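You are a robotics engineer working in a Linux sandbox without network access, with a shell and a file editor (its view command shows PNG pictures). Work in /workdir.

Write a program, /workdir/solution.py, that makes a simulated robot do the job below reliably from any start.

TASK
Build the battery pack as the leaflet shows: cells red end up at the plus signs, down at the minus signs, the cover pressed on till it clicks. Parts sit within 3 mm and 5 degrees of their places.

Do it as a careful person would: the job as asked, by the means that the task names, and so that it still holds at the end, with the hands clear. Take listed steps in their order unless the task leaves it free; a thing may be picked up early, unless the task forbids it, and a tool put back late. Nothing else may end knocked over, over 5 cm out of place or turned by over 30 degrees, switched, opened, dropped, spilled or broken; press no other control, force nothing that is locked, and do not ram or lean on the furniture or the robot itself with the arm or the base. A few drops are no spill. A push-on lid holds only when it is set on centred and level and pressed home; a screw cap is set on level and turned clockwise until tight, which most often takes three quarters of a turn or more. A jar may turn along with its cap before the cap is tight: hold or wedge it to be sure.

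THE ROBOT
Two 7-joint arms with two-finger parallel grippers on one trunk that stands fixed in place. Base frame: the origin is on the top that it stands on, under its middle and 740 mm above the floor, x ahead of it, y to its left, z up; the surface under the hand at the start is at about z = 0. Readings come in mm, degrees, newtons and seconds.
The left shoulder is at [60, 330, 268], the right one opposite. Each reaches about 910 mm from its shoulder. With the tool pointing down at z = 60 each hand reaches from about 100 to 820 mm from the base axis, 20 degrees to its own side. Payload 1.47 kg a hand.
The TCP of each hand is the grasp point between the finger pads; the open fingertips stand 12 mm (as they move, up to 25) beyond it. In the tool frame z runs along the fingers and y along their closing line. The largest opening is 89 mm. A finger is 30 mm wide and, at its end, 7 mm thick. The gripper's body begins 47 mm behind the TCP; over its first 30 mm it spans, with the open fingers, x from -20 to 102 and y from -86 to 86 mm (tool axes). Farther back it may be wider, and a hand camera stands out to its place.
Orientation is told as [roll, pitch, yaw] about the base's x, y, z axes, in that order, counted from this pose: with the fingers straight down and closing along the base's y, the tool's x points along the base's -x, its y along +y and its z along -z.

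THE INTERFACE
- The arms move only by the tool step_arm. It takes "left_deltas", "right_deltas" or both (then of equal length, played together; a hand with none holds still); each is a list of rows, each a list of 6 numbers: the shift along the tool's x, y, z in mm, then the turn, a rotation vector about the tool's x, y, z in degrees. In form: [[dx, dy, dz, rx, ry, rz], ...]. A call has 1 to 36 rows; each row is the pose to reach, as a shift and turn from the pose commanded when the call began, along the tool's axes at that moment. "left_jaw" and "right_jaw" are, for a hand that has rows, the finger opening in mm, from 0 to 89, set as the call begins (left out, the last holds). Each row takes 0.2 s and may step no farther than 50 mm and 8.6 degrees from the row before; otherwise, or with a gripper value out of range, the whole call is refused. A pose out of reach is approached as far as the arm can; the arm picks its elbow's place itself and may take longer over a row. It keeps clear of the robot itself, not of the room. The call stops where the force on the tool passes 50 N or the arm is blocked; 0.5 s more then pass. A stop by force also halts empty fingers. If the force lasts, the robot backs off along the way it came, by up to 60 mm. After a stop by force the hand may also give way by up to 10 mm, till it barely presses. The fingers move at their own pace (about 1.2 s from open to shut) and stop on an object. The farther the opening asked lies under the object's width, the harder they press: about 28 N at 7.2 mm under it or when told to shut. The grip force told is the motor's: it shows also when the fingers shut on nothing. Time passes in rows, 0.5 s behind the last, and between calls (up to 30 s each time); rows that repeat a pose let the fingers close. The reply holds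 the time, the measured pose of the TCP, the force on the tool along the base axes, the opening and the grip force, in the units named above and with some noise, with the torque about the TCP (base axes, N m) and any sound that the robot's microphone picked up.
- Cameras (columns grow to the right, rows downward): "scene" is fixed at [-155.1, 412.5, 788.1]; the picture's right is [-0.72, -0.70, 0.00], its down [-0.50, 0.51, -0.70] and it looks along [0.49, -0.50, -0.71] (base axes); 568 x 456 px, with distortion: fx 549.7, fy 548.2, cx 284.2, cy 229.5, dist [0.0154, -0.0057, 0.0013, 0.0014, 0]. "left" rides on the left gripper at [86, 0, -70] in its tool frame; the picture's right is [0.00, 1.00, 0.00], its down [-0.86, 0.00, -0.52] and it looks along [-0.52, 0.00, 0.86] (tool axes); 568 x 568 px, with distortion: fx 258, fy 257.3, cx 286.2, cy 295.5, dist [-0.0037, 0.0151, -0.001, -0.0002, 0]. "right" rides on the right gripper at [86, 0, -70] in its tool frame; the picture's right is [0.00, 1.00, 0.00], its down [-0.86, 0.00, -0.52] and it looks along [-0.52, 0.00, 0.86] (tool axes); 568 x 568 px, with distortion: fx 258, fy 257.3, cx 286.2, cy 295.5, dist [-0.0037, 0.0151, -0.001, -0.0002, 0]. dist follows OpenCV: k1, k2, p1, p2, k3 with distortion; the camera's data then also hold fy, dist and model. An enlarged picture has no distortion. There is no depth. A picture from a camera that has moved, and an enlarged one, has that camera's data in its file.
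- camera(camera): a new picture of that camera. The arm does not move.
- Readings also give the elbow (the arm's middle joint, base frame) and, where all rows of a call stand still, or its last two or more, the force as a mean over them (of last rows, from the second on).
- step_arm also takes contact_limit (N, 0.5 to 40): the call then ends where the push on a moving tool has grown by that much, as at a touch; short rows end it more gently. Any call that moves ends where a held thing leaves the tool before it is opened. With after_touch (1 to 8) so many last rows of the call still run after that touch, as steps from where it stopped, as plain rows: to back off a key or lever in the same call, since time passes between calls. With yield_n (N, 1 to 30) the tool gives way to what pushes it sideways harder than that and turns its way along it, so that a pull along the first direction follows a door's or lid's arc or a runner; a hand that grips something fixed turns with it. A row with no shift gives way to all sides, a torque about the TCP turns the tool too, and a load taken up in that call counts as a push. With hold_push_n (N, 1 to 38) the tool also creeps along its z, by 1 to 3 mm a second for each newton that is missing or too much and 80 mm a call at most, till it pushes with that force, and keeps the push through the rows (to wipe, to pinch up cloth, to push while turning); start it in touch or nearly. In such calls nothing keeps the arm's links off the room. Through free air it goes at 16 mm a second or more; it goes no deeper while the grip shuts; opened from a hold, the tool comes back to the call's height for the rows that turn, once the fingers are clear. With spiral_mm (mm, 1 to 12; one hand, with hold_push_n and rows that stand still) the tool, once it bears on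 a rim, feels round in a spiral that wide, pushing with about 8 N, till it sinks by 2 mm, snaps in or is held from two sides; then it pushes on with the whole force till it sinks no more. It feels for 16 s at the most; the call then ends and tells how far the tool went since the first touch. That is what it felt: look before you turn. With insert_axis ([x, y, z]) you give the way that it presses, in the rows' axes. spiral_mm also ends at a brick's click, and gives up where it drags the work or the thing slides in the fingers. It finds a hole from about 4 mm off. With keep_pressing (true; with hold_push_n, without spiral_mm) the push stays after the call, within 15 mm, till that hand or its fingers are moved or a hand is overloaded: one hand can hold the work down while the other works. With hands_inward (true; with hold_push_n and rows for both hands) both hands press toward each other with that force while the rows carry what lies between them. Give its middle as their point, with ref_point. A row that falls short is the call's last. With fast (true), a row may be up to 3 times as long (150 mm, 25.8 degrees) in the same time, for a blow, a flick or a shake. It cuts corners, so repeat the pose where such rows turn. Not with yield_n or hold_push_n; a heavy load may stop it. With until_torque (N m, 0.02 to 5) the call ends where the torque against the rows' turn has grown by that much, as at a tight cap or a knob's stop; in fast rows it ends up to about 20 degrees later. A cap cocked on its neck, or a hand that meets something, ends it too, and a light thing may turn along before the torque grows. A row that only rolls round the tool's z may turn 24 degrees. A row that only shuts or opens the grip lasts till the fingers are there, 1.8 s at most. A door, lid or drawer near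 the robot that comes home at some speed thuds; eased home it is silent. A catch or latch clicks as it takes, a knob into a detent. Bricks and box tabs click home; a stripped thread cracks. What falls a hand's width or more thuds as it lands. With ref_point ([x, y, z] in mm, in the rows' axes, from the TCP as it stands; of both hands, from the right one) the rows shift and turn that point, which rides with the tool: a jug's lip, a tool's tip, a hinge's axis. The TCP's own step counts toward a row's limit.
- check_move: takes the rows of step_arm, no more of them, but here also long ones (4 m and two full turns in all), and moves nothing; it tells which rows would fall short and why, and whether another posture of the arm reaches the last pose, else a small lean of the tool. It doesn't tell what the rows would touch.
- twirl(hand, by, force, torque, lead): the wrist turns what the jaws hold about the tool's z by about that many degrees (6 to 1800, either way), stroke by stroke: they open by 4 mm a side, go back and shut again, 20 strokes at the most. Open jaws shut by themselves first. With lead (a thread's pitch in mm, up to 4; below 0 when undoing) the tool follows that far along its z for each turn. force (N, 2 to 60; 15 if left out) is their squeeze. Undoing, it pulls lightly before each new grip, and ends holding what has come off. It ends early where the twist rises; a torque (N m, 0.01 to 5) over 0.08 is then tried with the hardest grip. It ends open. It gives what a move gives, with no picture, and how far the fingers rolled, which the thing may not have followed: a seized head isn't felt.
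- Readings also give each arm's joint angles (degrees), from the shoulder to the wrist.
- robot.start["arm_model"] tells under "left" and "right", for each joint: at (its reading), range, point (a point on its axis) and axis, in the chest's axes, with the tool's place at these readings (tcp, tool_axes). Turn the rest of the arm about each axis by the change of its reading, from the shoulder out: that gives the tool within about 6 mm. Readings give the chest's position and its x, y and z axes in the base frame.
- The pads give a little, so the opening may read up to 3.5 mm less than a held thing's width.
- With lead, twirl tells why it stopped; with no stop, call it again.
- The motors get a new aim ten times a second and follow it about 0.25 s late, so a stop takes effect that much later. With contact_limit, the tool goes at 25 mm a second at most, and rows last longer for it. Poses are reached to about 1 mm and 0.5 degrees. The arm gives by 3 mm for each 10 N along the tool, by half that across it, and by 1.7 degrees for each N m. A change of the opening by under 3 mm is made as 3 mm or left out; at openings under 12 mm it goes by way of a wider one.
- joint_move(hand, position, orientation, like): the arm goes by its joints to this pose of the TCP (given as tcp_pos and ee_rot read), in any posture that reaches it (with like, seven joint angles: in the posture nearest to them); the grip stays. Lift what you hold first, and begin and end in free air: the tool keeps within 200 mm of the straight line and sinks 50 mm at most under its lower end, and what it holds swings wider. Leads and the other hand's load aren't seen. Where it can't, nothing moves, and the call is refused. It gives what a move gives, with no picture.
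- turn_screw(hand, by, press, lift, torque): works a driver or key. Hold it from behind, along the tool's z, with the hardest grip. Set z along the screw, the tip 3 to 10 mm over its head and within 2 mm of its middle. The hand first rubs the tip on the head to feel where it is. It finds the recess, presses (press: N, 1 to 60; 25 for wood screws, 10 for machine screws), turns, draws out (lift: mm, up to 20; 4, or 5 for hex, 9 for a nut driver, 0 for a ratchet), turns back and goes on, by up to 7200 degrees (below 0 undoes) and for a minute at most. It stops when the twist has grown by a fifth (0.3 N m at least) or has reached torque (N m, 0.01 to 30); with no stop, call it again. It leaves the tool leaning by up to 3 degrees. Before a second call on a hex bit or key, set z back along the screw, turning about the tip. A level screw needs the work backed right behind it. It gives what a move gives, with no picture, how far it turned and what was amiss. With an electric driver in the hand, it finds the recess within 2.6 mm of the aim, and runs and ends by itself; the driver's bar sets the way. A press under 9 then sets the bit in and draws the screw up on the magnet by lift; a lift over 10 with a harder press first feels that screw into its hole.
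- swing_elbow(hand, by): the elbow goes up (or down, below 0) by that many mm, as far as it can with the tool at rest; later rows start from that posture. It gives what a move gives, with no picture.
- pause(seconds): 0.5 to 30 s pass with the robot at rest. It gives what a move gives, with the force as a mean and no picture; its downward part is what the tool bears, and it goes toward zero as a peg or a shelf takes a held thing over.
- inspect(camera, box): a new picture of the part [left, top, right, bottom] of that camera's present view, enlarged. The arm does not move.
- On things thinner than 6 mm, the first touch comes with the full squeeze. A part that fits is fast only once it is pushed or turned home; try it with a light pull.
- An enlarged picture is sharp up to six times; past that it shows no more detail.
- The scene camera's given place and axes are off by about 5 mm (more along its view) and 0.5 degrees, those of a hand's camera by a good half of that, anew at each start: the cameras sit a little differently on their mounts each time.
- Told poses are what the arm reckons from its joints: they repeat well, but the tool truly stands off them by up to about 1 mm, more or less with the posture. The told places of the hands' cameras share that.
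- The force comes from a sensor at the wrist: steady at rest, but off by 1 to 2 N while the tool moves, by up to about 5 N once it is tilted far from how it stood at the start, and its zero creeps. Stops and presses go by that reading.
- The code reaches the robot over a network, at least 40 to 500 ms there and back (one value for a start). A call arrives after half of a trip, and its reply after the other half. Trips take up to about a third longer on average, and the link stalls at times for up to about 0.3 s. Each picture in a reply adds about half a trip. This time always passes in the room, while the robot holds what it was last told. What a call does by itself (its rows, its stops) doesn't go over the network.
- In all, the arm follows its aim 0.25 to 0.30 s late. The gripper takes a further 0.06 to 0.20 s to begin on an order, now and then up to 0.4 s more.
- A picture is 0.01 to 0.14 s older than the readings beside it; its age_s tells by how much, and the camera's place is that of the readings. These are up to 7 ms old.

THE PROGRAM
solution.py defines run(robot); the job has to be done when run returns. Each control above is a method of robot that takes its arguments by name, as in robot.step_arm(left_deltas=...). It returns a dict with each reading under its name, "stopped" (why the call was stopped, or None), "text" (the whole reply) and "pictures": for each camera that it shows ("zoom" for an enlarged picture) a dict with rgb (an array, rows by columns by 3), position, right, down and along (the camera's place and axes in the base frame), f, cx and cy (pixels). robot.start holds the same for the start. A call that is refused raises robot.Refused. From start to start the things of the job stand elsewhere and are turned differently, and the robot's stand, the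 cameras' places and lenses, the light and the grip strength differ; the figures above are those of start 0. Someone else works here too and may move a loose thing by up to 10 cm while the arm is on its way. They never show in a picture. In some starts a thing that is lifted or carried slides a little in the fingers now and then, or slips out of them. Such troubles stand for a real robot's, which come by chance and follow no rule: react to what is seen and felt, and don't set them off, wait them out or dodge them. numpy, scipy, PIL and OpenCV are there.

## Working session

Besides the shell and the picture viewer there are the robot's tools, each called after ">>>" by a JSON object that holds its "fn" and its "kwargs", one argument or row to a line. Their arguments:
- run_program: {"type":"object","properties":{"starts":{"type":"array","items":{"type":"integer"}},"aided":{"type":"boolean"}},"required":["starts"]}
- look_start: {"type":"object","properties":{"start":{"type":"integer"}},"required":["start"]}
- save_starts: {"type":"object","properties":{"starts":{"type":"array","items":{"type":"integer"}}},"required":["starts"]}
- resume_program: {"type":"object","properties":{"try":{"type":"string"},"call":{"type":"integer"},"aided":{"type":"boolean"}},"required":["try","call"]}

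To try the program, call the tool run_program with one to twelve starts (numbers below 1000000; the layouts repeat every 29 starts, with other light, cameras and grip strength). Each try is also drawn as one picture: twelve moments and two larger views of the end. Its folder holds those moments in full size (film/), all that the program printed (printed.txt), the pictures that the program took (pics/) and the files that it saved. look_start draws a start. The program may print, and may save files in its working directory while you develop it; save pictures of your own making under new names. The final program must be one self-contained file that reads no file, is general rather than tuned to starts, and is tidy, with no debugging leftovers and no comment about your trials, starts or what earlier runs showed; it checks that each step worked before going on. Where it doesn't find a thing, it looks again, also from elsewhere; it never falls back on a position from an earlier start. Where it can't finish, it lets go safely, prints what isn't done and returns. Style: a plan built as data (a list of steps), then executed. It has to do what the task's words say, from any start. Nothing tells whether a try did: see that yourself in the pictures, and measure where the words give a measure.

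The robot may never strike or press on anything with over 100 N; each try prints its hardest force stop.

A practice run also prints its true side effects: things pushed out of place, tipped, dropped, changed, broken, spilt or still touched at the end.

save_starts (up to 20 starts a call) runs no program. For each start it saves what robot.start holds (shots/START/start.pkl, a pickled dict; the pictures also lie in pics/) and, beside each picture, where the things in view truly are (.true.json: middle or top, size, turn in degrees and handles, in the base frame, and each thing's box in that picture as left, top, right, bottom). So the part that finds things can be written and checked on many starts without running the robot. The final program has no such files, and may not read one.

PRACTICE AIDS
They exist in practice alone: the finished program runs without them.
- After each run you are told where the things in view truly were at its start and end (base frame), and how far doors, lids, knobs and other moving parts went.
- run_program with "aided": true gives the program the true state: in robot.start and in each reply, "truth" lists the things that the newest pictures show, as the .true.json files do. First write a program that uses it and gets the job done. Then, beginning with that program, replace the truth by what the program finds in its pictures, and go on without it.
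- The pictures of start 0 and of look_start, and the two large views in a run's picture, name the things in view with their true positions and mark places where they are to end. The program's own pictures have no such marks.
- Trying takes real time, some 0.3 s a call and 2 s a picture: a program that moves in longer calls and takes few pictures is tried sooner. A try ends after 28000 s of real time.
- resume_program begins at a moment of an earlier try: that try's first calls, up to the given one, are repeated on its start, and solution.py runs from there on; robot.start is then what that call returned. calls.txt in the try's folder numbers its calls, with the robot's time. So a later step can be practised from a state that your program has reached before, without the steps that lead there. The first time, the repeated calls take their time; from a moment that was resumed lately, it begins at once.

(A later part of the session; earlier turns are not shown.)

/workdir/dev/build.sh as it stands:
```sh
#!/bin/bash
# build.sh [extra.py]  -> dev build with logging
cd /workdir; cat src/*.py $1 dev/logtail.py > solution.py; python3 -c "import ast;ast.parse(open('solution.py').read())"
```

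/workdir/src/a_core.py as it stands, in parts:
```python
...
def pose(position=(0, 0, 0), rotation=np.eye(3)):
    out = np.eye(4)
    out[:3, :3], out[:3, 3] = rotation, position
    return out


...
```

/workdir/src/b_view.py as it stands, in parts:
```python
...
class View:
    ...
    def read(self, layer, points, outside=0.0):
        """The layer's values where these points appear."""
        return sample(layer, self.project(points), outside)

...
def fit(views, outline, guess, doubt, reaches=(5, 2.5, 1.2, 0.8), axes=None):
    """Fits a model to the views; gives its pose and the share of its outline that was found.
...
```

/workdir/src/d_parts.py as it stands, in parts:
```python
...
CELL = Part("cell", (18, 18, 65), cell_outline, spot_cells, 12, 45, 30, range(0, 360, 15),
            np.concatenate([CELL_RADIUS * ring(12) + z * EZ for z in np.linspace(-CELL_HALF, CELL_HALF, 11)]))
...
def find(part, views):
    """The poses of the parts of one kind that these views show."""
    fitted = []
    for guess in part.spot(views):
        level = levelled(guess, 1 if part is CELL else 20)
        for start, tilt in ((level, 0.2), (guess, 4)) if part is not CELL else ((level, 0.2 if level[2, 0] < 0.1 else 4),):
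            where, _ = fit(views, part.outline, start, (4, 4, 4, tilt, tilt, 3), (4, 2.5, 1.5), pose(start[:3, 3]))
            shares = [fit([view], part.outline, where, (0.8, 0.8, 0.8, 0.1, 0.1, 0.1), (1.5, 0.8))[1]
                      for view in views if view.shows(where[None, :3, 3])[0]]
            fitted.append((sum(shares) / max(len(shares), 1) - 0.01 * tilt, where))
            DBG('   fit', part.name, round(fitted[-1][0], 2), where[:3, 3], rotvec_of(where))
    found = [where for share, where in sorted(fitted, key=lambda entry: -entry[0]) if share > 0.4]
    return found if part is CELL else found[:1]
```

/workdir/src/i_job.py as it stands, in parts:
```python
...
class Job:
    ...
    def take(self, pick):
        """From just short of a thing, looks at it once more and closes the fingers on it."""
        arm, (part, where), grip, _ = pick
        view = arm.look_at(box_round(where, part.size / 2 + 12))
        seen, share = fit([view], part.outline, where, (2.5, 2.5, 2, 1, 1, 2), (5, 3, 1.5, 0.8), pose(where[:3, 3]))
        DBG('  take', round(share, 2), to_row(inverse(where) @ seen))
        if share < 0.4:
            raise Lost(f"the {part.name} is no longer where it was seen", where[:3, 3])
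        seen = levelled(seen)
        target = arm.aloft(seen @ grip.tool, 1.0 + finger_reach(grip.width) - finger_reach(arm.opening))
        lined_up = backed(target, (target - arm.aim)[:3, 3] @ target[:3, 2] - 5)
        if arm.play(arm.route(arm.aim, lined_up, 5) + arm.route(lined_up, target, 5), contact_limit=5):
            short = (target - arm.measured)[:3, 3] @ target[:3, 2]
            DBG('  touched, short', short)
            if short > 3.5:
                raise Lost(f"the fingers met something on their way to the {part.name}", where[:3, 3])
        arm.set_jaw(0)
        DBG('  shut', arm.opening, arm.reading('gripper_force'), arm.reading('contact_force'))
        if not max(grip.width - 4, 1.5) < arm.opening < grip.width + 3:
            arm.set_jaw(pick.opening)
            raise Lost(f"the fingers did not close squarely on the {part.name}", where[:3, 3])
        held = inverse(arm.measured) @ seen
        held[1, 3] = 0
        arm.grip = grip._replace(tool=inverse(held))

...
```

```bash
cd /workdir && python3 - <<'E'
import re
p='src/d_parts.py'; s=open(p).read()
s=s.replace("if share > 0.4]\n    return found if part is CELL else found[:1]","if share > (0.27 if part is CELL else 0.4)]\n    return found if part is CELL else found[:1]")
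open(p,'w').write(s)
p='src/i_job.py'; s=open(p).read()
s=s.replace("""        seen, share = fit([view], part.outline, where, (2.5, 2.5, 2, 1, 1, 2), (5, 3, 1.5, 0.8), pose(where[:3, 3]))""","""        tilt = 1 if np.abs(where[2, :3]).max() > 0.9999 else 4
        seen, share = fit([view], part.outline, where, (2.5, 2.5, 2, tilt, tilt, 2), (5, 3, 1.5, 0.8), pose(where[:3, 3]))""")
open(p,'w').write(s)
E
dev/build.sh
```

```text
(no output)
```

>>> {"fn": "run_program", "kwargs": {
  "starts": [1,3]
}}

```text
start 1: the program ran to its end; ended at 158 s after 101 calls; force stops 0; side effects: bp cell0 is still touched; picture: runs/012_start1/film.png
truly, at the start (base frame, mm): green cell middle [261.0, 292.0, 44.0], turned -90.0 degrees; green cell middle [260.0, 242.0, 44.0], turned -90.0 degrees; green cell middle [260.0, 192.0, 44.0], turned -90.0 degrees; green cell middle [311.0, 317.0, 44.0], turned -90.0 degrees; green cell middle [310.0, 267.0, 44.0], turned -90.0 degrees; green cell middle [310.0, 217.0, 44.0], turned -90.0 degrees; green cell middle [310.0, 167.0, 44.0], turned -90.0 degrees; green cell middle [361.0, 291.0, 44.0], turned -90.0 degrees; green cell middle [360.0, 241.0, 44.0], turned -90.0 degrees; green cell middle [436.0, 173.0, 42.0], turned -38.0 degrees; blue circuit board middle [433.0, 241.0, 37.0], turned -90.0 degrees; white cell spacer middle [319.0, -341.0, 22.0], turned -96.0 degrees; yellow contact plate middle [397.0, -349.0, 19.0], turned -96.0 degrees; red pack cover middle [250.0, -277.0, 26.0], turned 76.0 degrees; cell housing middle [349.0, -50.0, 53.0], turned -90.0 degrees; battery leaflet middle [571.0, -99.0, 133.0], turned -85.0 degrees
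truly, at the end (base frame, mm): green cell middle [261.0, 292.0, 169.0], turned -90.0 degrees; green cell middle [260.0, 242.0, 44.0], turned -90.0 degrees; green cell middle [331.0, -49.0, 51.0], turned -103.0 degrees; green cell middle [311.0, 317.0, 44.0], turned -90.0 degrees; green cell middle [352.0, -91.0, 51.0], turned -91.0 degrees; green cell middle [310.0, 217.0, 44.0], turned -90.0 degrees; green cell middle [352.0, -7.0, 51.0], turned -97.0 degrees; green cell middle [331.0, -7.0, 51.0], turned -91.0 degrees; green cell middle [360.0, 241.0, 44.0], turned -90.0 degrees; green cell middle [352.0, -50.0, 51.0], turned -38.0 degrees; blue circuit board middle [433.0, 241.0, 37.0], turned -90.0 degrees; white cell spacer middle [319.0, -341.0, 22.0], turned -96.0 degrees; yellow contact plate middle [397.0, -349.0, 19.0], turned -96.0 degrees; red pack cover middle [250.0, -277.0, 26.0], turned 76.0 degrees; cell board middle [340.0, 241.0, 15.0], turned -90.0 degrees; pack parts board middle [303.0, -339.0, 9.0], turned -96.0 degrees
ike=joints.tolist())["stopped"]
                            ^^^^^^^^^^^^^^^^^^^^^^^^^^^^^^^^^^^^^^^^^^^^^^^^^^
  File "solution.py", line 818, in call
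    raise Trouble(f"{control} was refused: {refusal}") from refusal
<run_path>.Trouble: joint_move was refused: it found no way there; nothing moved

start 3: the program ran to its end; ended at 394 s after 247 calls; force stops 0; side effects: bp cell4 is still touched; picture: runs/012_start3/film.png
truly, at the start (base frame, mm): green cell middle [214.0, 290.0, 33.0], turned 28.0 degrees; green cell middle [270.0, 235.0, 44.0], turned -90.0 degrees; green cell middle [206.0, 186.0, 33.0], turned -69.0 degrees; green cell middle [320.0, 310.0, 44.0], turned -90.0 degrees; green cell middle [320.0, 260.0, 44.0], turned -90.0 degrees; green cell middle [320.0, 210.0, 44.0], turned -90.0 degrees; green cell middle [314.0, 87.0, 16.0], turned -1.0 degrees; green cell middle [401.0, 276.0, 42.0], turned 122.0 degrees; green cell middle [370.0, 235.0, 44.0], turned -90.0 degrees; green cell middle [415.0, 159.0, 42.0], turned 125.0 degrees; blue circuit board middle [443.0, 235.0, 37.0], turned -90.0 degrees; white cell spacer middle [352.0, -336.0, 22.0], turned -88.0 degrees; yellow contact plate middle [430.0, -333.0, 19.0], turned -88.0 degrees; red pack cover middle [246.0, -330.0, 26.0], turned 116.0 degrees; battery leaflet middle [599.0, -155.0, 133.0], turned -93.0 degrees; cell housing middle [349.0, -50.0, 53.0], turned -90.0 degrees
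truly, at the end (base frame, mm): green cell middle [214.0, 290.0, 33.0], turned 28.0 degrees; green cell middle [270.0, 235.0, 44.0], turned -90.0 degrees; green cell middle [351.0, -8.0, 51.0], turned -56.0 degrees; green cell middle [320.0, 310.0, 44.0], turned -90.0 degrees; green cell middle [330.0, -8.0, 51.0], turned -90.0 degrees; green cell middle [320.0, 210.0, 44.0], turned -90.0 degrees; green cell middle [314.0, 88.0, 16.0], turned -1.0 degrees; green cell middle [340.0, 332.0, 234.0], turned 161.0 degrees; green cell middle [370.0, 235.0, 44.0], turned -90.0 degrees; green cell middle [351.0, -49.0, 51.0], turned 124.0 degrees; blue circuit board middle [443.0, 235.0, 37.0], turned -90.0 degrees; white cell spacer middle [352.0, -336.0, 22.0], turned -88.0 degrees; yellow contact plate middle [430.0, -333.0, 19.0], turned -88.0 degrees; red pack cover middle [246.0, -330.0, 26.0], turned 116.0 degrees; cell board middle [350.0, 235.0, 15.0], turned -90.0 degrees; pack parts board middle [336.0, -336.0, 9.0], turned -88.0 degrees
red end up, in bore 6; cell, red end up, in bore 9; cell, red end up, in bore 10; cell, red end down, in bore 3; cell, red end down, in bore 4; cell, red end down, in bore 7; cell, red end down, in bore 8; circuit board in its slot; spacer over the cells; contact plate on the pins; cover pressed on.
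```

```bash
cd /workdir && cut -c1-220 runs/012_start1/log.txt
```

```text
[0 0s] Done: housing found.
[2 8s] Done: arms ready.
[8 17s] calib [-0.15  0.26 -5.39  0.02 -0.05 -0.02] [343.97 -50.64  62.99] [ -0.11  -0.04 -90.  ] play [0.02 0.04 0.12 0.01 0.01 0.01] med 0.056999999999999995
[8 17s] agreement 0.9504310344827587
[8 17s] Done: housing measured by the right hand.
[15 29s] calib [ 2.32  1.51  0.51 -0.08  0.17 -0.15] [345.77 -50.88  63.  ] [ -0.02   0.09 -90.28] play [0.08 0.1  0.21 0.01 0.01 0.01] med 0.048
[15 29s] agreement 0.9511844938980617
[15 29s] Done: housing measured by the left hand.
[15 29s]   posture left -132 -> 36 [ -75.  -12.  125.  121.   13.   53. -117.] [ -5.  14.  60. 121. -15.  53. -97.]
[23 39s] survey [320.77 214.12  63.  ]
[23 39s]    cell 0.97 [361.58 241.04  43.12] [ 0.  0. -1.]
[23 39s]    cell 0.97 [361.56 290.73  44.55] [0. 0. 1.]
[23 39s]    cell 0.94 [261.81 291.74  43.76] [0. 0. 1.]
[23 39s]    cell 0.93 [312.46 315.35  45.14] [ 0. -0. -1.]
[23 39s]    cell 0.9 [260.7  241.53  44.17] [ 0.  0. -1.]
[23 39s]    cell 0.88 [260.54 191.21  45.53] [0. 0. 1.]
[23 39s]    cell 0.87 [310.83 216.01  44.1 ] [ 0.  0. -1.]
[23 39s]    cell 0.86 [309.82 165.74  44.83] [0. 0. 1.]
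[23 39s]    cell 0.77 [311.79 265.61  45.51] [0. 0. 1.]
[23 39s]    cell 0.5 [437.04 171.26  43.32] [0. 0. 1.]
[23 39s]    fit cell 0.66 [361.38 240.19  45.63] [-179.97    0.     -0.02]
[23 39s]    fit cell 0.72 [361.87 290.28  45.03] [-0.   -0.01  0.  ]
[23 39s]    fit cell 0.69 [262.01 291.39  45.  ] [-0.05  0.03  0.  ]
[23 39s]    fit cell 0.65 [312.42 315.3   46.09] [179.99   0.    -0.03]
[23 39s]    fit cell 0.66 [261.64 241.2   45.64] [179.97  -0.    -0.01]
[23 39s]    fit cell 0.72 [260.82 191.56  44.64] [ 0.02 -0.02 -0.  ]
[23 39s]    fit cell 0.62 [311.4  215.61  45.85] [179.99  -0.     0.09]
[23 39s]    fit cell 0.7 [310.5  165.85  44.99] [0. 0. 0.]
[23 39s]    fit cell 0.7 [311.82 265.66  45.35] [ 0.   -0.03  0.  ]
[23 39s]    fit cell 0.88 [436.42 171.29  43.51] [0.02 0.01 0.  ]
[23 39s]    fit circuit board 0.83 [434.38 239.49  36.25] [ -0.03   0.04 -90.62]
[23 39s]    fit circuit board 0.54 [432.27 239.93  36.1 ] [ -2.75   4.54 -90.23]
[23 39s]    fit circuit board 0.34 [448.51 245.85  33.18] [ 30.74  -9.31 -85.65]
[23 39s]    fit circuit board 0.42 [446.87 244.3   34.86] [ 30.35  -6.3  -85.24]
[23 39s]    fit circuit board 0.4 [451.4  239.96  42.29] [ 31.56 -29.13 -86.88]
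[23 39s]    fit circuit board 0.36 [451.27 239.8   42.42] [ 30.99 -29.32 -86.84]
[23 39s]    fit circuit board 0.28 [442.23 243.66  36.01] [ -0.04   0.07 -90.67]
[23 39s]    fit circuit board 0.43 [441.39 242.45  34.69] [ 15.85  -4.53 -87.77]
[23 39s]    fit circuit board 0.42 [437.24 246.01  32.7 ] [ 19.75  11.57 -88.6 ]
[23 39s]    fit circuit board 0.42 [437.28 245.57  32.07] [ 18.12  10.14 -88.85]
[23 39s]    fit circuit board 0.39 [443.29 243.56  36.38] [ 21.92  -6.11 -87.12]
[23 39s]    fit circuit board 0.38 [442.85 243.23  35.29] [ 19.46  -5.99 -87.27]
[23 39s]    fit circuit board 0.28 [442.47 243.84  35.58] [ -0.04   0.06 -90.72]
[23 39s]    fit circuit board 0.43 [442.06 242.87  35.86] [ 18.44  -5.33 -87.57]
[23 39s]    fit circuit board 0.31 [439.06 245.32  32.45] [ 21.19   9.81 -86.15]
[23 39s]    fit circuit board 0.4 [437.89 244.76  33.  ] [ 17.34   8.42 -88.03]
[23 39s]    fit circuit board 0.31 [444.43 243.67  34.35] [ 24.14  -4.68 -86.02]
[23 39s]    fit circuit board 0.29 [445.54 244.64  33.1 ] [ 23.22  -7.29 -86.7 ]
[23 39s]    fit contact plate 0.08 [496.56  75.67  20.67] [  0.     0.   165.11]
[23 39s]    fit contact plate 0.04 [496.44  75.65  20.71] [  0.7    0.98 165.05]
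[23 39s]    fit contact plate 0.05 [505.8   72.33   5.7 ] [ -0.     0.   158.61]
[23 39s]    fit contact plate 0.03 [505.65  72.35   6.14] [ -0.53  -0.2  159.19]
[23 39s]    fit contact plate 0.25 [474.44  49.92  23.14] [ 0.01 -0.   95.  ]
[23 39s]    fit contact plate 0.2 [474.37  49.95  22.52] [ 1.82  1.41 95.11]
[23 39s]    fit contact plate 0.07 [486.37  52.66   4.25] [ -0.     0.   107.84]
[23 39s]    fit contact plate 0.03 [486.37  52.72   4.42] [ -0.5   -0.32 107.68]
[23 39s]    fit contact plate 0.08 [648.17 553.89  18.64] [ -0.01   0.   173.64]
[23 39s]    fit contact plate 0.13 [649.87 552.82  19.27] [ -6.64  -0.83 174.54]
[23 39s]    fit contact plate 0.11 [-17.33 547.49   5.4 ] [ 0.01 -0.01 23.86]
[23 39s]    fit contact plate 0.06 [-16.93 546.79   5.52] [ 1.16 -0.28 22.93]
[23 39s]   pick 0 left [310.5  165.85  44.99] tool [310.5  165.85  90.79] 90.0 0.0 -0.0 0.0 open 34.0
[25 44s]   take 0.78 [-0.02 -1.5   0.94 -0.59  0.02 -0.  ]
[27 48s]   shut 18.4 27.1 [-0.1  0.1 -0.3]
[30 53s]   in hand 0.93 [-0.8  -0.58 -0.   -0.06 -0.69 -0.  ]
[31 58s]   ! None stopped in row 22 (left hand): the force on the tool changed by as much as was asked; the commanded pose now lies on the
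[31 58s]   insert [0 0] [-0.01  0.66  2.  ] rel 1.40625 [ 0.  -0.4  0.5]
[34 61s]   sits 1.0 [-0.31 -0.02  0.88  0.01 -0.24  0.  ]
[34 61s] Done: cell, red end up, in bore 1.
[34 61s]   pick 0 left [361.87 290.28  45.03] tool [361.86 290.28  90.83] 90.0 -0.0 0.0 0.0 open 34.0
[36 64s]   take 0.77 [-0.45 -1.06  0.5  -0.67  0.06 -0.  ]
[38 67s]   shut 18.4 28.0 [-0.2  0.1  0.2]
[41 73s]   in hand 0.94 [-0.73 -0.7  -0.16  0.32 -0.61  0.  ]
[42 77s]   insert [0 0] [ 0.12  0.18 14.32] rel 13.59375 [-0.4  0.2 -0.5]
[45 80s]   sits 0.95 [-0.17 -0.11  0.76  0.01 -0.19 -0.  ]
[45 80s] Done: cell, red end up, in bore 2.
[45 80s]   pick 0 left [436.42 171.29  43.51] tool [436.43 171.27  89.31] 90.0 0.0 -0.0 0.0 open 34.0
[47 83s]   take 0.99 [ 0.27 -0.17  0.36  0.47 -0.   -0.  ]
[49 86s]   shut 18.0 27.7 [0.2 0.3 0. ]
[50 88s]   posture left -18 -> 38 [-52.  -4.  75. 139.   6.  42. -72.] [-25. -15.  45. 130.  12.  61. -77.]
[54 94s]   in hand 0.97 [ 0.21 -0.71  0.25 -0.11 -0.69 -0.  ]
[55 99s]   insert [0 0] [ 0.36 -0.5   1.84] rel 0.46875 [-0.8  0.2  3. ]
[58 101s]   sits 1.0 [-0.21 -0.06  1.06 -0.03 -0.16 -0.  ]
[58 101s] Done: cell, red end up, in bore 5.
[58 101s]   pick 0 left [260.82 191.56  44.64] tool [260.81 191.55  90.44] 90.0 -0.0 -0.0 -0.0 open 34.0
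[60 104s]   take 0.77 [-0.07 -1.9   1.25 -0.64  0.07 -0.  ]
[62 108s]   shut 18.4 27.5 [-0.4  0.3 -0.2]
[65 113s]   in hand 0.93 [-0.17 -0.61  0.27 -0.15 -0.72 -0.  ]
[66 118s]   insert [0 0] [ 0.33 -0.38 13.6 ] rel 14.0625 [-0.3 -0.3 -0.9]
[69 120s]   sits 1.0 [-0.38  0.13  1.39 -0.05 -0.3  -0.  ]
[69 120s] Done: cell, red end up, in bore 6.
[69 120s]   pick 0 left [311.82 265.66  45.35] tool [311.79 265.66  91.15] 90.0 -0.0 -0.0 0.0 open 34.0
[71 123s]   take 0.77 [-0.61 -1.05  0.4  -0.58  0.07 -0.  ]
[73 127s]   shut 18.4 28.1 [-0.3 -0.1 -0.1]
[76 133s]   in hand 0.97 [-0.14 -0.77  0.42 -0.34 -0.59 -0.  ]
[77 137s]   insert [0 0] [ 0.62 -0.01 20.07] rel 20.625 [-0.6 -0.2 -0.7]
[80 139s]   sits 1.0 [-0.42  0.46  1.52 -0.21 -0.28  0.  ]
[80 139s] Done: cell, red end up, in bore 9.
[80 139s]   pick 0 left [262.01 291.39  45.  ] tool [262.04 291.43  90.8 ] 90.0 0.0 0.0 0.0 open 34.0
[82 143s]   take 0.77 [-0.78 -1.69  0.48 -0.64  0.05  0.  ]
[84 147s]   shut 18.4 27.8 [-0.5 -0.1 -0.2]
[85 149s]   posture left -141 -> 31 [-141.   58.  147.  174.  -32.   62.  -54.] [ -8. -60.  15. 161.  13.  79. -93.]
[86 151s] REFUSED joint_move it found no way there; nothing moved
[86 151s] Trying again: joint_move was refused: it found no way there; nothing moved.
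[86 151s]   posture left -139 -> 31 [-136.   64.  156.  160.  -22.   82.  -54.] [ -8. -60.  15. 161.  13.  79. -93.]
[87 152s] REFUSED joint_move it found no way there; nothing moved
[87 152s] Trying again: joint_move was refused: it found no way there; nothing moved.
[87 152s]   posture left -138 -> 31 [-136.   64.  156.  160.  -22.   82.  -54.] [ -8. -60.  15. 161.  13.  79. -93.]
[88 153s] REFUSED joint_move it found no way there; nothing moved
[88 153s] Trying again: joint_move was refused: it found no way there; nothing moved.
[88 153s]   posture left -138 -> 31 [-136.   64.  156.  160.  -22.   82.  -54.] [ -8. -60.  15. 161.  13.  79. -93.]
[89 154s] REFUSED joint_move it found no way there; nothing moved
[89 154s] Trying again: joint_move was refused: it found no way there; nothing moved.
[89 154s]   posture left -138 -> 31 [-136.   64.  156.  160.  -22.   82.  -54.] [ -8. -60.  15. 161.  13.  79. -93.]
[90 155s] REFUSED joint_move it found no way there; nothing moved
[90 155s] Trying again: joint_move was refused: it found no way there; nothing moved.
[90 155s]   posture left -138 -> 31 [-136.   64.  156.  160.  -22.   82.  -54.] [ -8. -60.  15. 161.  13.  79. -93.]
[91 156s] REFUSED joint_move it found no way there; nothing moved
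[91 156s] Trying again: joint_move was refused: it found no way there; nothing moved.
[91 156s]   posture left -138 -> 31 [-136.   64.  156.  160.  -22.   82.  -54.] [ -8. -60.  15. 161.  13.  79. -93.]
[92 157s] REFUSED joint_move it found no way there; nothing moved
[92 157s] Trying again: joint_move was refused: it found no way there; nothing moved.
[92 157s] Stopped: the cell is not in its place after 7 tries. Not done: cell, red end up, in bore 10; cell, red end down, in bore 3; cell, red end down, in bore 4; cell, red end down, in bore 7; cell, red end down, in b
[92 157s]   posture left -139 -> 31 [-136.   64.  156.  160.  -22.   82.  -54.] [ -8. -60.  15. 161.  13.  79. -93.]
[93 158s] REFUSED joint_move it found no way there; nothing moved
Traceback (most recent call last):
  File "solution.py", line 816, in call
    reply = getattr(self.robot, control)(**arguments)
  File "solution.py", line 1582, in f
    try: r = getattr(s._r, n)(**k)
             ~~~~~~~~~~~~~~~~^^^^^
Refused: it found no way there; nothing moved

The above exception was the direct cause of the following exception:

Traceback (most recent call last):
  File "solution.py", line 1609, in run
    try: _run(L)
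         ~~~~^^^
  File "solution.py", line 1569, in run
    job.withdraw()
    ~~~~~~~~~~~~^^
  File "solution.py", line 1534, in withdraw
    self.park(arm)
    ~~~~~~~~~^^^^^
  File "solution.py", line 1268, in park
    arm.travel(self.parking(arm))
    ~~~~~~~~~~^^^^^^^^^^^^^^^^^^^
  File "solution.py", line 1028, in travel
    self.change_posture(ahead, margin)
    ~~~~~~~~~~~~~~~~~~~^^^^^^^^^^^^^^^
  File "solution.py", line 1047, in change_posture
    self.take_posture(*choice)
    ~~~~~~~~~~~~~~~~~^^^^^^^^^
  File "solution.py", line 1051, in take_posture
    stopped = self.rig.call("joint_move", hand=self.name, position=target[:3, 3].tolist(),
              ~~~~~~~~~~~~~^^^^^^^^^^^^^^^^^^^^^^^^^^^^^^^^^^^^^^^^^^^^^^^^^^^^^^^^^^^^^^^
  File "solution.py", line 818, in call
    raise Trouble(f"{control} was refused: {refusal}") from refusal
<run_path>.Trouble: joint_move was refused: it found no way there; nothing moved
```

```bash
cd /workdir && grep -v '   fit\|   cell' runs/012_start3/log.txt | cut -c1-220
```

```text
[0 0s] Done: housing found.
[2 6s] Done: arms ready.
[8 16s] calib [-2.41  3.1   0.22 -0.3   0.31  0.02] [345.67 -50.46  63.  ] [  0.03  -0.04 -89.44] play [0.03 0.08 0.08 0.01 0.01 0.01] med 0.048
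[8 16s] agreement 0.9754512635379061
[8 16s] Done: housing measured by the right hand.
[15 30s] calib [ 0.58  1.3   1.38 -0.3  -0.11  0.  ] [346.06 -47.94  63.  ] [  0.33   0.24 -90.43] play [0.03 0.12 0.2  0.01 0.01 0.02] med 0.056999999999999995
[15 30s] agreement 0.9223580158159598
[15 30s] Done: housing measured by the left hand.
[15 30s]   posture left -134 -> 36 [ -74.  -12.  124.  122.   12.   52. -117.] [ -6.  13.  60. 122. -14.  53. -97.]
[23 41s] survey [321.06 217.06  63.  ]
[27 49s]   posture left -3 -> 2 [-32. -24.  83. 115.  25.  70. -48.] None
[29 51s] survey [321.06 -27.94  63.  ]
[29 51s]   pick 0 left [209.13 188.08  37.1 ] tool [209.14 188.08  82.9 ] 90.0 0.0 0.0 0.0 open 34.0
[31 57s]   take 0.97 [-1.8  -1.34 -0.89  0.51 -0.15 -0.  ]
[33 61s]   shut 18.5 27.8 [0.  0.4 0.4]
[34 63s]   posture left -19 -> 26 [ 22. -54.  29. 176.  28.  57. -66.] [  3. -68.  30. 160.  28.  86. -77.]
[38 69s]   in hand 0.94 [ 0.56 -0.46  0.02 -0.48 -0.61 -0.  ]
[40 71s]   in hand 0.95 [ 0.22 -0.2  -0.33 -0.11 -0.1  -0.  ]
[41 76s]   ! None stopped in row 22 (left hand): the force on the tool changed by as much as was asked; the commanded pose now lies on the
[41 76s]   insert [0 0] [-0.34 -0.24  2.37] rel 0.46875 [0.2 0.2 1.1]
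[44 80s]   sits 1.0 [-0.27 -0.03  2.19 -0.01 -0.21 -0.  ]
[44 80s] Done: cell, red end up, in bore 1.
[44 80s]   pick 0 left [323.42 263.69  46.77] tool [323.41 263.69  92.57] 90.0 -0.0 0.0 -0.0 open 34.0
[46 83s]   take 0.78 [-2.29 -2.87  0.68 -0.34 -0.11 -0.  ]
[48 87s]   shut 18.5 28.2 [0.2 0.4 0.7]
[51 93s]   in hand 0.87 [-0.15 -0.48  0.12 -0.78 -0.66 -0.01]
[52 98s]   insert [0 0] [ 0.48 -0.02 13.09] rel 13.59375 [ 0.2 -0.3  0.1]
[55 100s]   sits 0.97 [-0.42  0.56  1.74 -0.24 -0.28  0.  ]
[55 100s] Done: cell, red end up, in bore 2.
[55 100s]   pick 0 left [418.6  161.91  45.79] tool [418.61 161.85  91.59] 90.0 0.0 -0.0 0.0 open 34.0
[57 103s]   take 0.97 [-2.29 -1.37 -0.69  0.73 -0.24 -0.  ]
[59 107s]   shut 18.0 27.6 [0.2 0.1 0.6]
[60 109s]   posture left -16 -> 38 [-46. -11.  71. 142.  15.  43. -76.] [-23. -20.  45. 133.  15.  62. -77.]
[64 115s]   in hand 0.88 [ 0.38 -0.65  0.39 -0.43 -0.78 -0.  ]
[65 121s]   ! None stopped in row 22 (left hand): the force on the tool changed by as much as was asked; the commanded pose now lies on the
[65 121s]   insert [0 0] [ 0.17 -0.6   3.51] rel 0.46875 [0.4 0.6 1.2]
[68 124s]   sits 1.0 [-0.46  0.16  2.76 -0.08 -0.17 -0.  ]
[68 124s] Trying again: the cell is not seen in its place.
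[74 130s] survey [352.57 -47.91  50.71]
[74 130s]   pick 2 left [408.91 294.43  33.96] tool [408.91 294.43  79.76] 75.0 0.0 -0.0 0.0 open 34.0
[76 136s]   take 0.21 [-0.24 -0.08 -0.52  0.3   0.23 -0.  ]
[76 136s] Trying again: the cell is no longer where it was seen.
[82 143s] survey [408.91 294.43  33.96]
[88 152s] survey [321.06 217.06  63.  ]
[94 162s] survey [321.06 -27.94  63.  ]
[94 162s]   pick 2 left [402.59 277.56  45.55] tool [402.63 277.57  91.35] 75.0 0.0 0.0 0.0 open 34.0
[96 169s]   take 0.93 [-0.76  0.15 -0.36  0.59 -0.34 -0.  ]
[98 173s]   shut 18.5 27.7 [0.2 0.5 0.5]
[99 175s]   posture left -25 -> 39 [ -40.  -20.   50.  151.   22.   44. -113.] [ -25.  -27.   30.  142.   15.   63. -109.]
[103 182s]   in hand 0.83 [ 0.37 -0.5   0.21 -0.32 -0.71 -0.  ]
[104 184s]   ! None stopped in row 6 (left hand): the force on the tool changed by as much as was asked; the commanded pose now lies on the 
[104 184s]   insert [0 0] [ 0.74 -0.52 67.99] rel 0.46875 [0.4 0.4 1.3]
[105 185s]   ! None stopped in row 3 (left hand): the force on the tool changed by as much as was asked; the commanded pose now lies on the 
[105 185s]   insert [0 0] [-0.96 -0.62 68.19] rel 0.46875 [0.3 0.6 1.4]
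[107 188s]   ! None stopped in row 3 (left hand): the force on the tool changed by as much as was asked; the commanded pose now lies on the 
[107 188s]   insert [0.9 0. ] [ 0.54 -1.72 68.29] rel 0.46875 [0.4 0.4 0.5]
[108 189s]   ! None stopped in row 3 (left hand): the force on the tool changed by as much as was asked; the commanded pose now lies on the 
[108 189s]   insert [0.9 0. ] [-0.36 -0.82 68.19] rel 0.46875 [0.1 0.2 1.7]
[110 192s]   ! None stopped in row 3 (left hand): the force on the tool changed by as much as was asked; the commanded pose now lies on the 
[110 192s]   insert [-0.9  0. ] [ 0.64  1.08 68.29] rel 0.46875 [0.2 0.6 1.1]
[111 193s]   ! None stopped in row 3 (left hand): the force on the tool changed by as much as was asked; the commanded pose now lies on the 
[111 193s]   insert [-0.9  0. ] [-1.16  0.38 68.19] rel 0.46875 [0.5 0.6 1.3]
[113 196s]   ! None stopped in row 4 (left hand): the force on the tool changed by as much as was asked; the commanded pose now lies on the 
[113 196s]   insert [0.  0.9] [ 1.34 -0.22 68.29] rel 0.46875 [0.6 0.6 0.7]
[114 197s]   ! None stopped in row 3 (left hand): the force on the tool changed by as much as was asked; the commanded pose now lies on the 
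[114 197s]   insert [0.  0.9] [ 1.64 -1.62 68.29] rel 0.46875 [0.4 0.4 0.5]
[116 199s]   ! None stopped in row 4 (left hand): the force on the tool changed by as much as was asked; the commanded pose now lies on the 
[116 199s]   insert [ 0.  -0.9] [-1.26  0.18 68.19] rel 0.46875 [0.2 0.5 1. ]
[117 201s]   ! None stopped in row 3 (left hand): the force on the tool changed by as much as was asked; the commanded pose now lies on the 
[117 201s]   insert [ 0.  -0.9] [-0.26 -0.32 68.39] rel 0.46875 [0.6 0.6 0.6]
[119 203s]   ! None stopped in row 4 (left hand): the force on the tool changed by as much as was asked; the commanded pose now lies on the 
[119 203s]   insert [0.9 0.9] [ 1.24 -1.32 68.19] rel 0.46875 [0.2 0.6 0.5]
[120 205s]   ! None stopped in row 3 (left hand): the force on the tool changed by as much as was asked; the commanded pose now lies on the 
[120 205s]   insert [0.9 0.9] [ 1.14 -1.62 68.19] rel 0.46875 [0.3 0.6 0.6]
[122 207s]   ! None stopped in row 4 (left hand): the force on the tool changed by as much as was asked; the commanded pose now lies on the 
[122 207s]   insert [-0.9  0.9] [ 1.24  1.58 68.19] rel 0.46875 [0.2 0.5 0.8]
[123 209s]   ! None stopped in row 3 (left hand): the force on the tool changed by as much as was asked; the commanded pose now lies on the 
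[123 209s]   insert [-0.9  0.9] [ 1.44  0.28 67.89] rel 0.46875 [0.2 0.5 0.4]
[125 211s]   ! None stopped in row 3 (left hand): the force on the tool changed by as much as was asked; the commanded pose now lies on the 
[125 211s]   insert [-0.9 -0.9] [-0.86  0.98 67.09] rel 0.46875 [0.1 0.5 0.1]
[126 214s]   ! None stopped in row 10 (left hand): the force on the tool changed by as much as was asked; the commanded pose now lies on the
[126 214s]   insert [-0.9 -0.9] [-0.66 -0.12 41.29] rel 0.46875 [0.3 1.2 1. ]
[127 216s]   ! None stopped in row 4 (left hand): the force on the tool changed by as much as was asked; the commanded pose now lies on the 
[127 216s]   insert [-0.9 -0.9] [-0.16  0.98 41.49] rel 0.46875 [-0.5  0.6  0.8]
[129 219s]   ! None stopped in row 6 (left hand): the force on the tool changed by as much as was asked; the commanded pose now lies on the 
[129 219s]   insert [ 0.9 -0.9] [ 0.14 -0.22 41.99] rel 0.46875 [0.3 1.3 0.6]
[130 220s]   ! None stopped in row 3 (left hand): the force on the tool changed by as much as was asked; the commanded pose now lies on the 
[130 220s]   insert [ 0.9 -0.9] [-0.76 -0.52 41.69] rel 0.46875 [1.3 1.  0.2]
[132 223s]   ! None stopped in row 6 (left hand): the force on the tool changed by as much as was asked; the commanded pose now lies on the 
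[132 223s]   insert [2. 0.] [ 0.04 -2.52 42.19] rel 0.46875 [0.3 0.6 0.4]
[133 224s]   ! None stopped in row 3 (left hand): the force on the tool changed by as much as was asked; the commanded pose now lies on the 
[133 224s]   insert [2. 0.] [ 0.34 -2.72 42.19] rel 0.46875 [0.3 0.8 0.9]
[135 228s]   ! None stopped in row 6 (left hand): the force on the tool changed by as much as was asked; the commanded pose now lies on the 
[135 228s]   insert [1.6 1.2] [ 2.04 -2.32 42.09] rel 0.46875 [0.2 0.5 0.6]
[136 229s]   ! None stopped in row 3 (left hand): the force on the tool changed by as much as was asked; the commanded pose now lies on the 
[136 229s]   insert [1.6 1.2] [ 0.94 -1.72 42.39] rel 0.46875 [ 1.1  0.  -0.3]
[138 232s]   ! None stopped in row 6 (left hand): the force on the tool changed by as much as was asked; the commanded pose now lies on the 
[138 232s]   insert [0.6 1.9] [ 2.44 -1.02 41.89] rel 0.46875 [-0.4  0.6  1. ]
[139 234s]   ! None stopped in row 3 (left hand): the force on the tool changed by as much as was asked; the commanded pose now lies on the 
[139 234s]   insert [0.6 1.9] [ 2.54 -1.22 41.79] rel 0.46875 [0.2 0.9 0.7]
[141 237s]   ! None stopped in row 6 (left hand): the force on the tool changed by as much as was asked; the commanded pose now lies on the 
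[141 237s]   insert [-0.6  1.9] [ 2.24  0.18 41.49] rel 0.46875 [0.3 0.6 1.2]
[142 238s]   ! None stopped in row 4 (left hand): the force on the tool changed by as much as was asked; the commanded pose now lies on the 
[142 238s]   insert [-0.6  1.9] [ 2.34  0.08 41.49] rel 0.46875 [0.3 0.7 0.8]
[144 241s]   ! None stopped in row 6 (left hand): the force on the tool changed by as much as was asked; the commanded pose now lies on the 
[144 241s]   insert [-1.6  1.2] [ 1.84  1.28 41.19] rel 0.46875 [ 0.1 -0.3  1. ]
[145 242s]   ! None stopped in row 4 (left hand): the force on the tool changed by as much as was asked; the commanded pose now lies on the 
[145 242s]   insert [-1.6  1.2] [ 1.94  0.88 41.09] rel 0.46875 [0.3 0.4 0.6]
[147 246s]   ! None stopped in row 6 (left hand): the force on the tool changed by as much as was asked; the commanded pose now lies on the 
[147 246s]   insert [-2.  0.] [ 0.74  1.88 40.69] rel 0.46875 [-0.5  0.5  1.5]
[148 247s]   ! None stopped in row 4 (left hand): the force on the tool changed by as much as was asked; the commanded pose now lies on the 
[148 247s]   insert [-2.  0.] [ 0.74  1.28 40.59] rel 0.46875 [0.2 1.2 0.6]
[150 250s]   ! None stopped in row 7 (left hand): the force on the tool changed by as much as was asked; the commanded pose now lies on the 
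[150 250s]   insert [-1.6 -1.2] [-0.76  1.78 40.69] rel 0.46875 [ 0.9  0.6 -0.2]
[151 252s]   ! None stopped in row 4 (left hand): the force on the tool changed by as much as was asked; the commanded pose now lies on the 
[151 252s]   insert [-1.6 -1.2] [-0.46  1.58 40.49] rel 0.46875 [0.7 1.1 0.7]
[153 255s]   ! None stopped in row 6 (left hand): the force on the tool changed by as much as was asked; the commanded pose now lies on the 
[153 255s]   insert [-0.6 -1.9] [-1.26  0.38 40.59] rel 0.46875 [0.7 0.9 0.8]
[154 256s]   ! None stopped in row 4 (left hand): the force on the tool changed by as much as was asked; the commanded pose now lies on the 
[154 256s]   insert [-0.6 -1.9] [-1.16  0.18 40.59] rel 0.46875 [0.6 1.4 0.9]
[156 260s]   ! None stopped in row 7 (left hand): the force on the tool changed by as much as was asked; the commanded pose now lies on the 
[156 260s]   insert [ 0.6 -1.9] [-1.16 -0.52 41.29] rel 0.46875 [0.3 0.6 0.6]
[157 261s]   ! None stopped in row 4 (left hand): the force on the tool changed by as much as was asked; the commanded pose now lies on the 
[157 261s]   insert [ 0.6 -1.9] [-1.26 -0.82 41.29] rel 0.46875 [0.2 1.  0.2]
[159 264s]   ! None stopped in row 7 (left hand): the force on the tool changed by as much as was asked; the commanded pose now lies on the 
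[159 264s]   insert [ 1.6 -1.2] [-0.26 -1.12 40.99] rel 0.46875 [-0.2  1.3  1.8]
[160 266s]   ! None stopped in row 3 (left hand): the force on the tool changed by as much as was asked; the commanded pose now lies on the 
[160 266s]   insert [ 1.6 -1.2] [-1.06 -1.92 41.29] rel 0.46875 [1.2 0.9 1. ]
[161 267s] Trying again: the cell does not go in.
[163 268s]   in hand 0.87 [ -0.96  -0.06  -1.19   0.5  -25.97   0.12]
[165 271s]   in hand 0.97 [ 0.7   0.12 -0.83 -0.06 -0.24 -0.03]
[166 273s]   ! None stopped in row 6 (left hand): the force on the tool changed by as much as was asked; the commanded pose now lies on the 
[166 273s]   insert [0 0] [ 0.36 -0.59 68.44] rel 1.875 [0.4 0.2 0.2]
[167 274s]   ! None stopped in row 4 (left hand): the force on the tool changed by as much as was asked; the commanded pose now lies on the 
[167 274s]   insert [0 0] [ 0.26 -0.39 68.44] rel 1.875 [ 0.2 -0.2 -0.1]
[169 277s]   ! None stopped in row 3 (left hand): the force on the tool changed by as much as was asked; the commanded pose now lies on the 
[169 277s]   insert [0.9 0. ] [ 0.46 -0.69 68.54] rel 1.875 [0.2 0.2 0.1]
[170 278s]   ! None stopped in row 3 (left hand): the force on the tool changed by as much as was asked; the commanded pose now lies on the 
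[170 278s]   insert [0.9 0. ] [ 0.66 -1.09 68.54] rel 1.875 [0.5 0.5 0.7]
[172 281s]   ! None stopped in row 4 (left hand): the force on the tool changed by as much as was asked; the commanded pose now lies on the 
[172 281s]   insert [-0.9  0. ] [ 1.16  0.71 68.44] rel 1.875 [ 0.2  0.4 -0.3]
[173 282s]   ! None stopped in row 3 (left hand): the force on the tool changed by as much as was asked; the commanded pose now lies on the 
[173 282s]   insert [-0.9  0. ] [-0.44  1.31 68.54] rel 1.875 [ 0.6  0.5 -0.1]
[175 285s]   ! None stopped in row 3 (left hand): the force on the tool changed by as much as was asked; the commanded pose now lies on the 
[175 285s]   insert [0.  0.9] [ 0.26 -0.69 68.54] rel 1.875 [ 0.6  0.5 -0.1]
[176 286s]   ! None stopped in row 3 (left hand): the force on the tool changed by as much as was asked; the commanded pose now lies on the 
[176 286s]   insert [0.  0.9] [ 1.26 -0.19 68.54] rel 1.875 [ 0.6  0.1 -0.1]
[178 289s]   ! None stopped in row 4 (left hand): the force on the tool changed by as much as was asked; the commanded pose now lies on the 
[178 289s]   insert [ 0.  -0.9] [-0.74  0.61 68.24] rel 1.875 [ 0.3  0.3 -0.2]
[179 290s]   ! None stopped in row 3 (left hand): the force on the tool changed by as much as was asked; the commanded pose now lies on the 
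[179 290s]   insert [ 0.  -0.9] [-0.44  0.11 68.24] rel 1.875 [ 0.6  0.  -0.1]
[181 293s]   ! None stopped in row 4 (left hand): the force on the tool changed by as much as was asked; the commanded pose now lies on the 
[181 293s]   insert [0.9 0.9] [ 1.66 -1.89 68.44] rel 1.875 [ 0.8  0.3 -0.2]
[182 294s]   ! None stopped in row 3 (left hand): the force on the tool changed by as much as was asked; the commanded pose now lies on the 
[182 294s]   insert [0.9 0.9] [ 0.96 -0.29 68.34] rel 1.875 [ 0.2  0.5 -0.2]
[184 297s]   ! None stopped in row 4 (left hand): the force on the tool changed by as much as was asked; the commanded pose now lies on the 
[184 297s]   insert [-0.9  0.9] [ 1.36  1.41 68.44] rel 1.875 [ 0.3  0.4 -0.2]
[185 298s]   ! None stopped in row 3 (left hand): the force on the tool changed by as much as was asked; the commanded pose now lies on the 
[185 298s]   insert [-0.9  0.9] [ 1.16 -0.09 68.34] rel 1.875 [0.4 0.8 0.4]
[187 300s]   ! None stopped in row 3 (left hand): the force on the tool changed by as much as was asked; the commanded pose now lies on the 
[187 300s]   insert [-0.9 -0.9] [-0.44  0.91 68.54] rel 1.875 [0.3 0.1 0.2]
[188 302s]   ! None stopped in row 3 (left hand): the force on the tool changed by as much as was asked; the commanded pose now lies on the 
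[188 302s]   insert [-0.9 -0.9] [-0.44  0.71 68.44] rel 1.875 [0.3 0.4 0.7]
[190 304s]   ! None stopped in row 4 (left hand): the force on the tool changed by as much as was asked; the commanded pose now lies on the 
[190 304s]   insert [ 0.9 -0.9] [-0.14 -1.19 68.24] rel 1.875 [ 0.6  0.4 -0.1]
[191 306s]   ! None stopped in row 3 (left hand): the force on the tool changed by as much as was asked; the commanded pose now lies on the 
[191 306s]   insert [ 0.9 -0.9] [-0.84 -0.49 68.64] rel 1.875 [0.2 0.6 0.5]
[193 308s]   ! None stopped in row 4 (left hand): the force on the tool changed by as much as was asked; the commanded pose now lies on the 
[193 308s]   insert [2. 0.] [ 0.86 -2.29 68.24] rel 1.875 [0.1 0.4 0.2]
[194 310s]   ! None stopped in row 3 (left hand): the force on the tool changed by as much as was asked; the commanded pose now lies on the 
[194 310s]   insert [2. 0.] [ 0.06 -1.39 68.34] rel 1.875 [ 0.5  0.  -0.1]
[196 312s]   ! None stopped in row 4 (left hand): the force on the tool changed by as much as was asked; the commanded pose now lies on the 
[196 312s]   insert [1.6 1.2] [ 1.86 -1.49 68.64] rel 1.875 [ 0.7  0.1 -0.3]
[197 314s]   ! None stopped in row 3 (left hand): the force on the tool changed by as much as was asked; the commanded pose now lies on the 
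[197 314s]   insert [1.6 1.2] [ 1.36 -1.79 68.34] rel 1.875 [0.4 0.4 0.3]
[199 316s]   ! None stopped in row 4 (left hand): the force on the tool changed by as much as was asked; the commanded pose now lies on the 
[199 316s]   insert [0.6 1.9] [ 2.66 -0.99 68.34] rel 1.875 [0.5 0.3 0.1]
[200 318s]   ! None stopped in row 3 (left hand): the force on the tool changed by as much as was asked; the commanded pose now lies on the 
[200 318s]   insert [0.6 1.9] [ 2.26 -0.59 68.34] rel 1.875 [0.4 0.4 0.2]
[202 320s]   ! None stopped in row 4 (left hand): the force on the tool changed by as much as was asked; the commanded pose now lies on the 
[202 320s]   insert [-0.6  1.9] [ 2.46  0.91 68.24] rel 1.875 [ 0.4  0.2 -0.3]
[203 322s]   ! None stopped in row 3 (left hand): the force on the tool changed by as much as was asked; the commanded pose now lies on the 
[203 322s]   insert [-0.6  1.9] [ 2.06  0.61 68.24] rel 1.875 [0.3 0.5 0.5]
[205 324s]   ! None stopped in row 4 (left hand): the force on the tool changed by as much as was asked; the commanded pose now lies on the 
[205 324s]   insert [-1.6  1.2] [ 1.36  1.21 68.14] rel 1.875 [0.4 0.3 0.2]
[206 326s]   ! None stopped in row 3 (left hand): the force on the tool changed by as much as was asked; the commanded pose now lies on the 
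[206 326s]   insert [-1.6  1.2] [ 1.66  2.41 68.24] rel 1.875 [0.2 0.3 0.9]
[208 328s]   ! None stopped in row 3 (left hand): the force on the tool changed by as much as was asked; the commanded pose now lies on the 
[208 328s]   insert [-2.  0.] [ 0.46  2.21 68.24] rel 1.875 [ 0.6  0.4 -0.2]
[209 330s]   ! None stopped in row 3 (left hand): the force on the tool changed by as much as was asked; the commanded pose now lies on the 
[209 330s]   insert [-2.  0.] [ 0.46  2.01 68.04] rel 1.875 [ 0.3  0.5 -0.2]
[211 332s]   ! None stopped in row 4 (left hand): the force on the tool changed by as much as was asked; the commanded pose now lies on the 
[211 332s]   insert [-1.6 -1.2] [-0.34  1.11 67.94] rel 1.875 [0.2 0.6 0.3]
[212 333s]   ! None stopped in row 3 (left hand): the force on the tool changed by as much as was asked; the commanded pose now lies on the 
[212 333s]   insert [-1.6 -1.2] [-0.74  1.91 67.24] rel 1.875 [ 0.4  0.1 -1. ]
[214 337s]   ! None stopped in row 11 (left hand): the force on the tool changed by as much as was asked; the commanded pose now lies on the
[214 337s]   insert [-0.6 -1.9] [-2.14  0.41 43.24] rel 1.875 [ 0.4  0.2 -0.9]
[215 339s]   ! None stopped in row 4 (left hand): the force on the tool changed by as much as was asked; the commanded pose now lies on the 
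[215 339s]   insert [-0.6 -1.9] [-1.04  1.01 41.84] rel 1.875 [ 0.   1.1 -0.4]
[216 340s]   ! None stopped in row 3 (left hand): the force on the tool changed by as much as was asked; the commanded pose now lies on the 
[216 340s]   insert [-0.6 -1.9] [-1.24  0.51 42.24] rel 1.875 [ 0.3  1.  -0.5]
[218 343s]   ! None stopped in row 6 (left hand): the force on the tool changed by as much as was asked; the commanded pose now lies on the 
[218 343s]   insert [ 0.6 -1.9] [-1.14  0.11 42.64] rel 1.875 [ 0.2  0.6 -0.8]
[219 345s]   ! None stopped in row 4 (left hand): the force on the tool changed by as much as was asked; the commanded pose now lies on the 
[219 345s]   insert [ 0.6 -1.9] [-1.64 -0.69 42.64] rel 1.875 [ 0.6  1.  -0.2]
[221 348s]   ! None stopped in row 6 (left hand): the force on the tool changed by as much as was asked; the commanded pose now lies on the 
[221 348s]   insert [ 1.6 -1.2] [-1.14 -1.79 43.64] rel 1.875 [ 0.4  0.4 -0.6]
[222 350s]   ! None stopped in row 4 (left hand): the force on the tool changed by as much as was asked; the commanded pose now lies on the 
[222 350s]   insert [ 1.6 -1.2] [-0.74 -1.99 43.04] rel 1.875 [ 0.3  0.5 -0.3]
[223 351s] Trying again: the cell does not go in.
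[225 352s]   in hand 0.82 [  0.94   0.04   0.36   0.   -15.32   0.  ]
[227 357s]   in hand 0.74 [-0.1  -0.09  0.53 -0.   -0.27 -0.  ]
[227 357s]   handover 169.0 49.0 10.0 -0.0 | 228.0 -33.0 38.0 -0.0
[230 362s]   take 0.0 [0. 0. 0. 0. 0. 0.]
[231 364s] Trying again: the cell is no longer where it was seen.
[234 369s]   in hand 0.95 [-0.78 -0.11  1.36 -0.   -0.01 -0.  ]
[234 369s]   handover 169.0 49.0 10.0 0.0 | 228.0 -33.0 38.0 0.0
[237 374s]   take 0.0 [0. 0. 0. 0. 0. 0.]
[238 376s] Trying again: the cell is no longer where it was seen.
[241 380s]   in hand 1.0 [-0.96  0.04  1.01 -0.   -0.02 -0.  ]
[241 380s]   handover 169.0 49.0 10.0 0.0 | 228.0 -33.0 37.0 -0.0
[244 386s]   take 0.0 [0. 0. 0. 0. 0. 0.]
[245 387s] Trying again: the cell is no longer where it was seen.
[245 387s] Stopped: the cell is not in its place after 7 tries. Not done: cell, red end up, in bore 5; cell, red end up, in bore 6; cell, red end up, in bore 9; cell, red end up, in bore 10; cell, red end down, in bore 3
```

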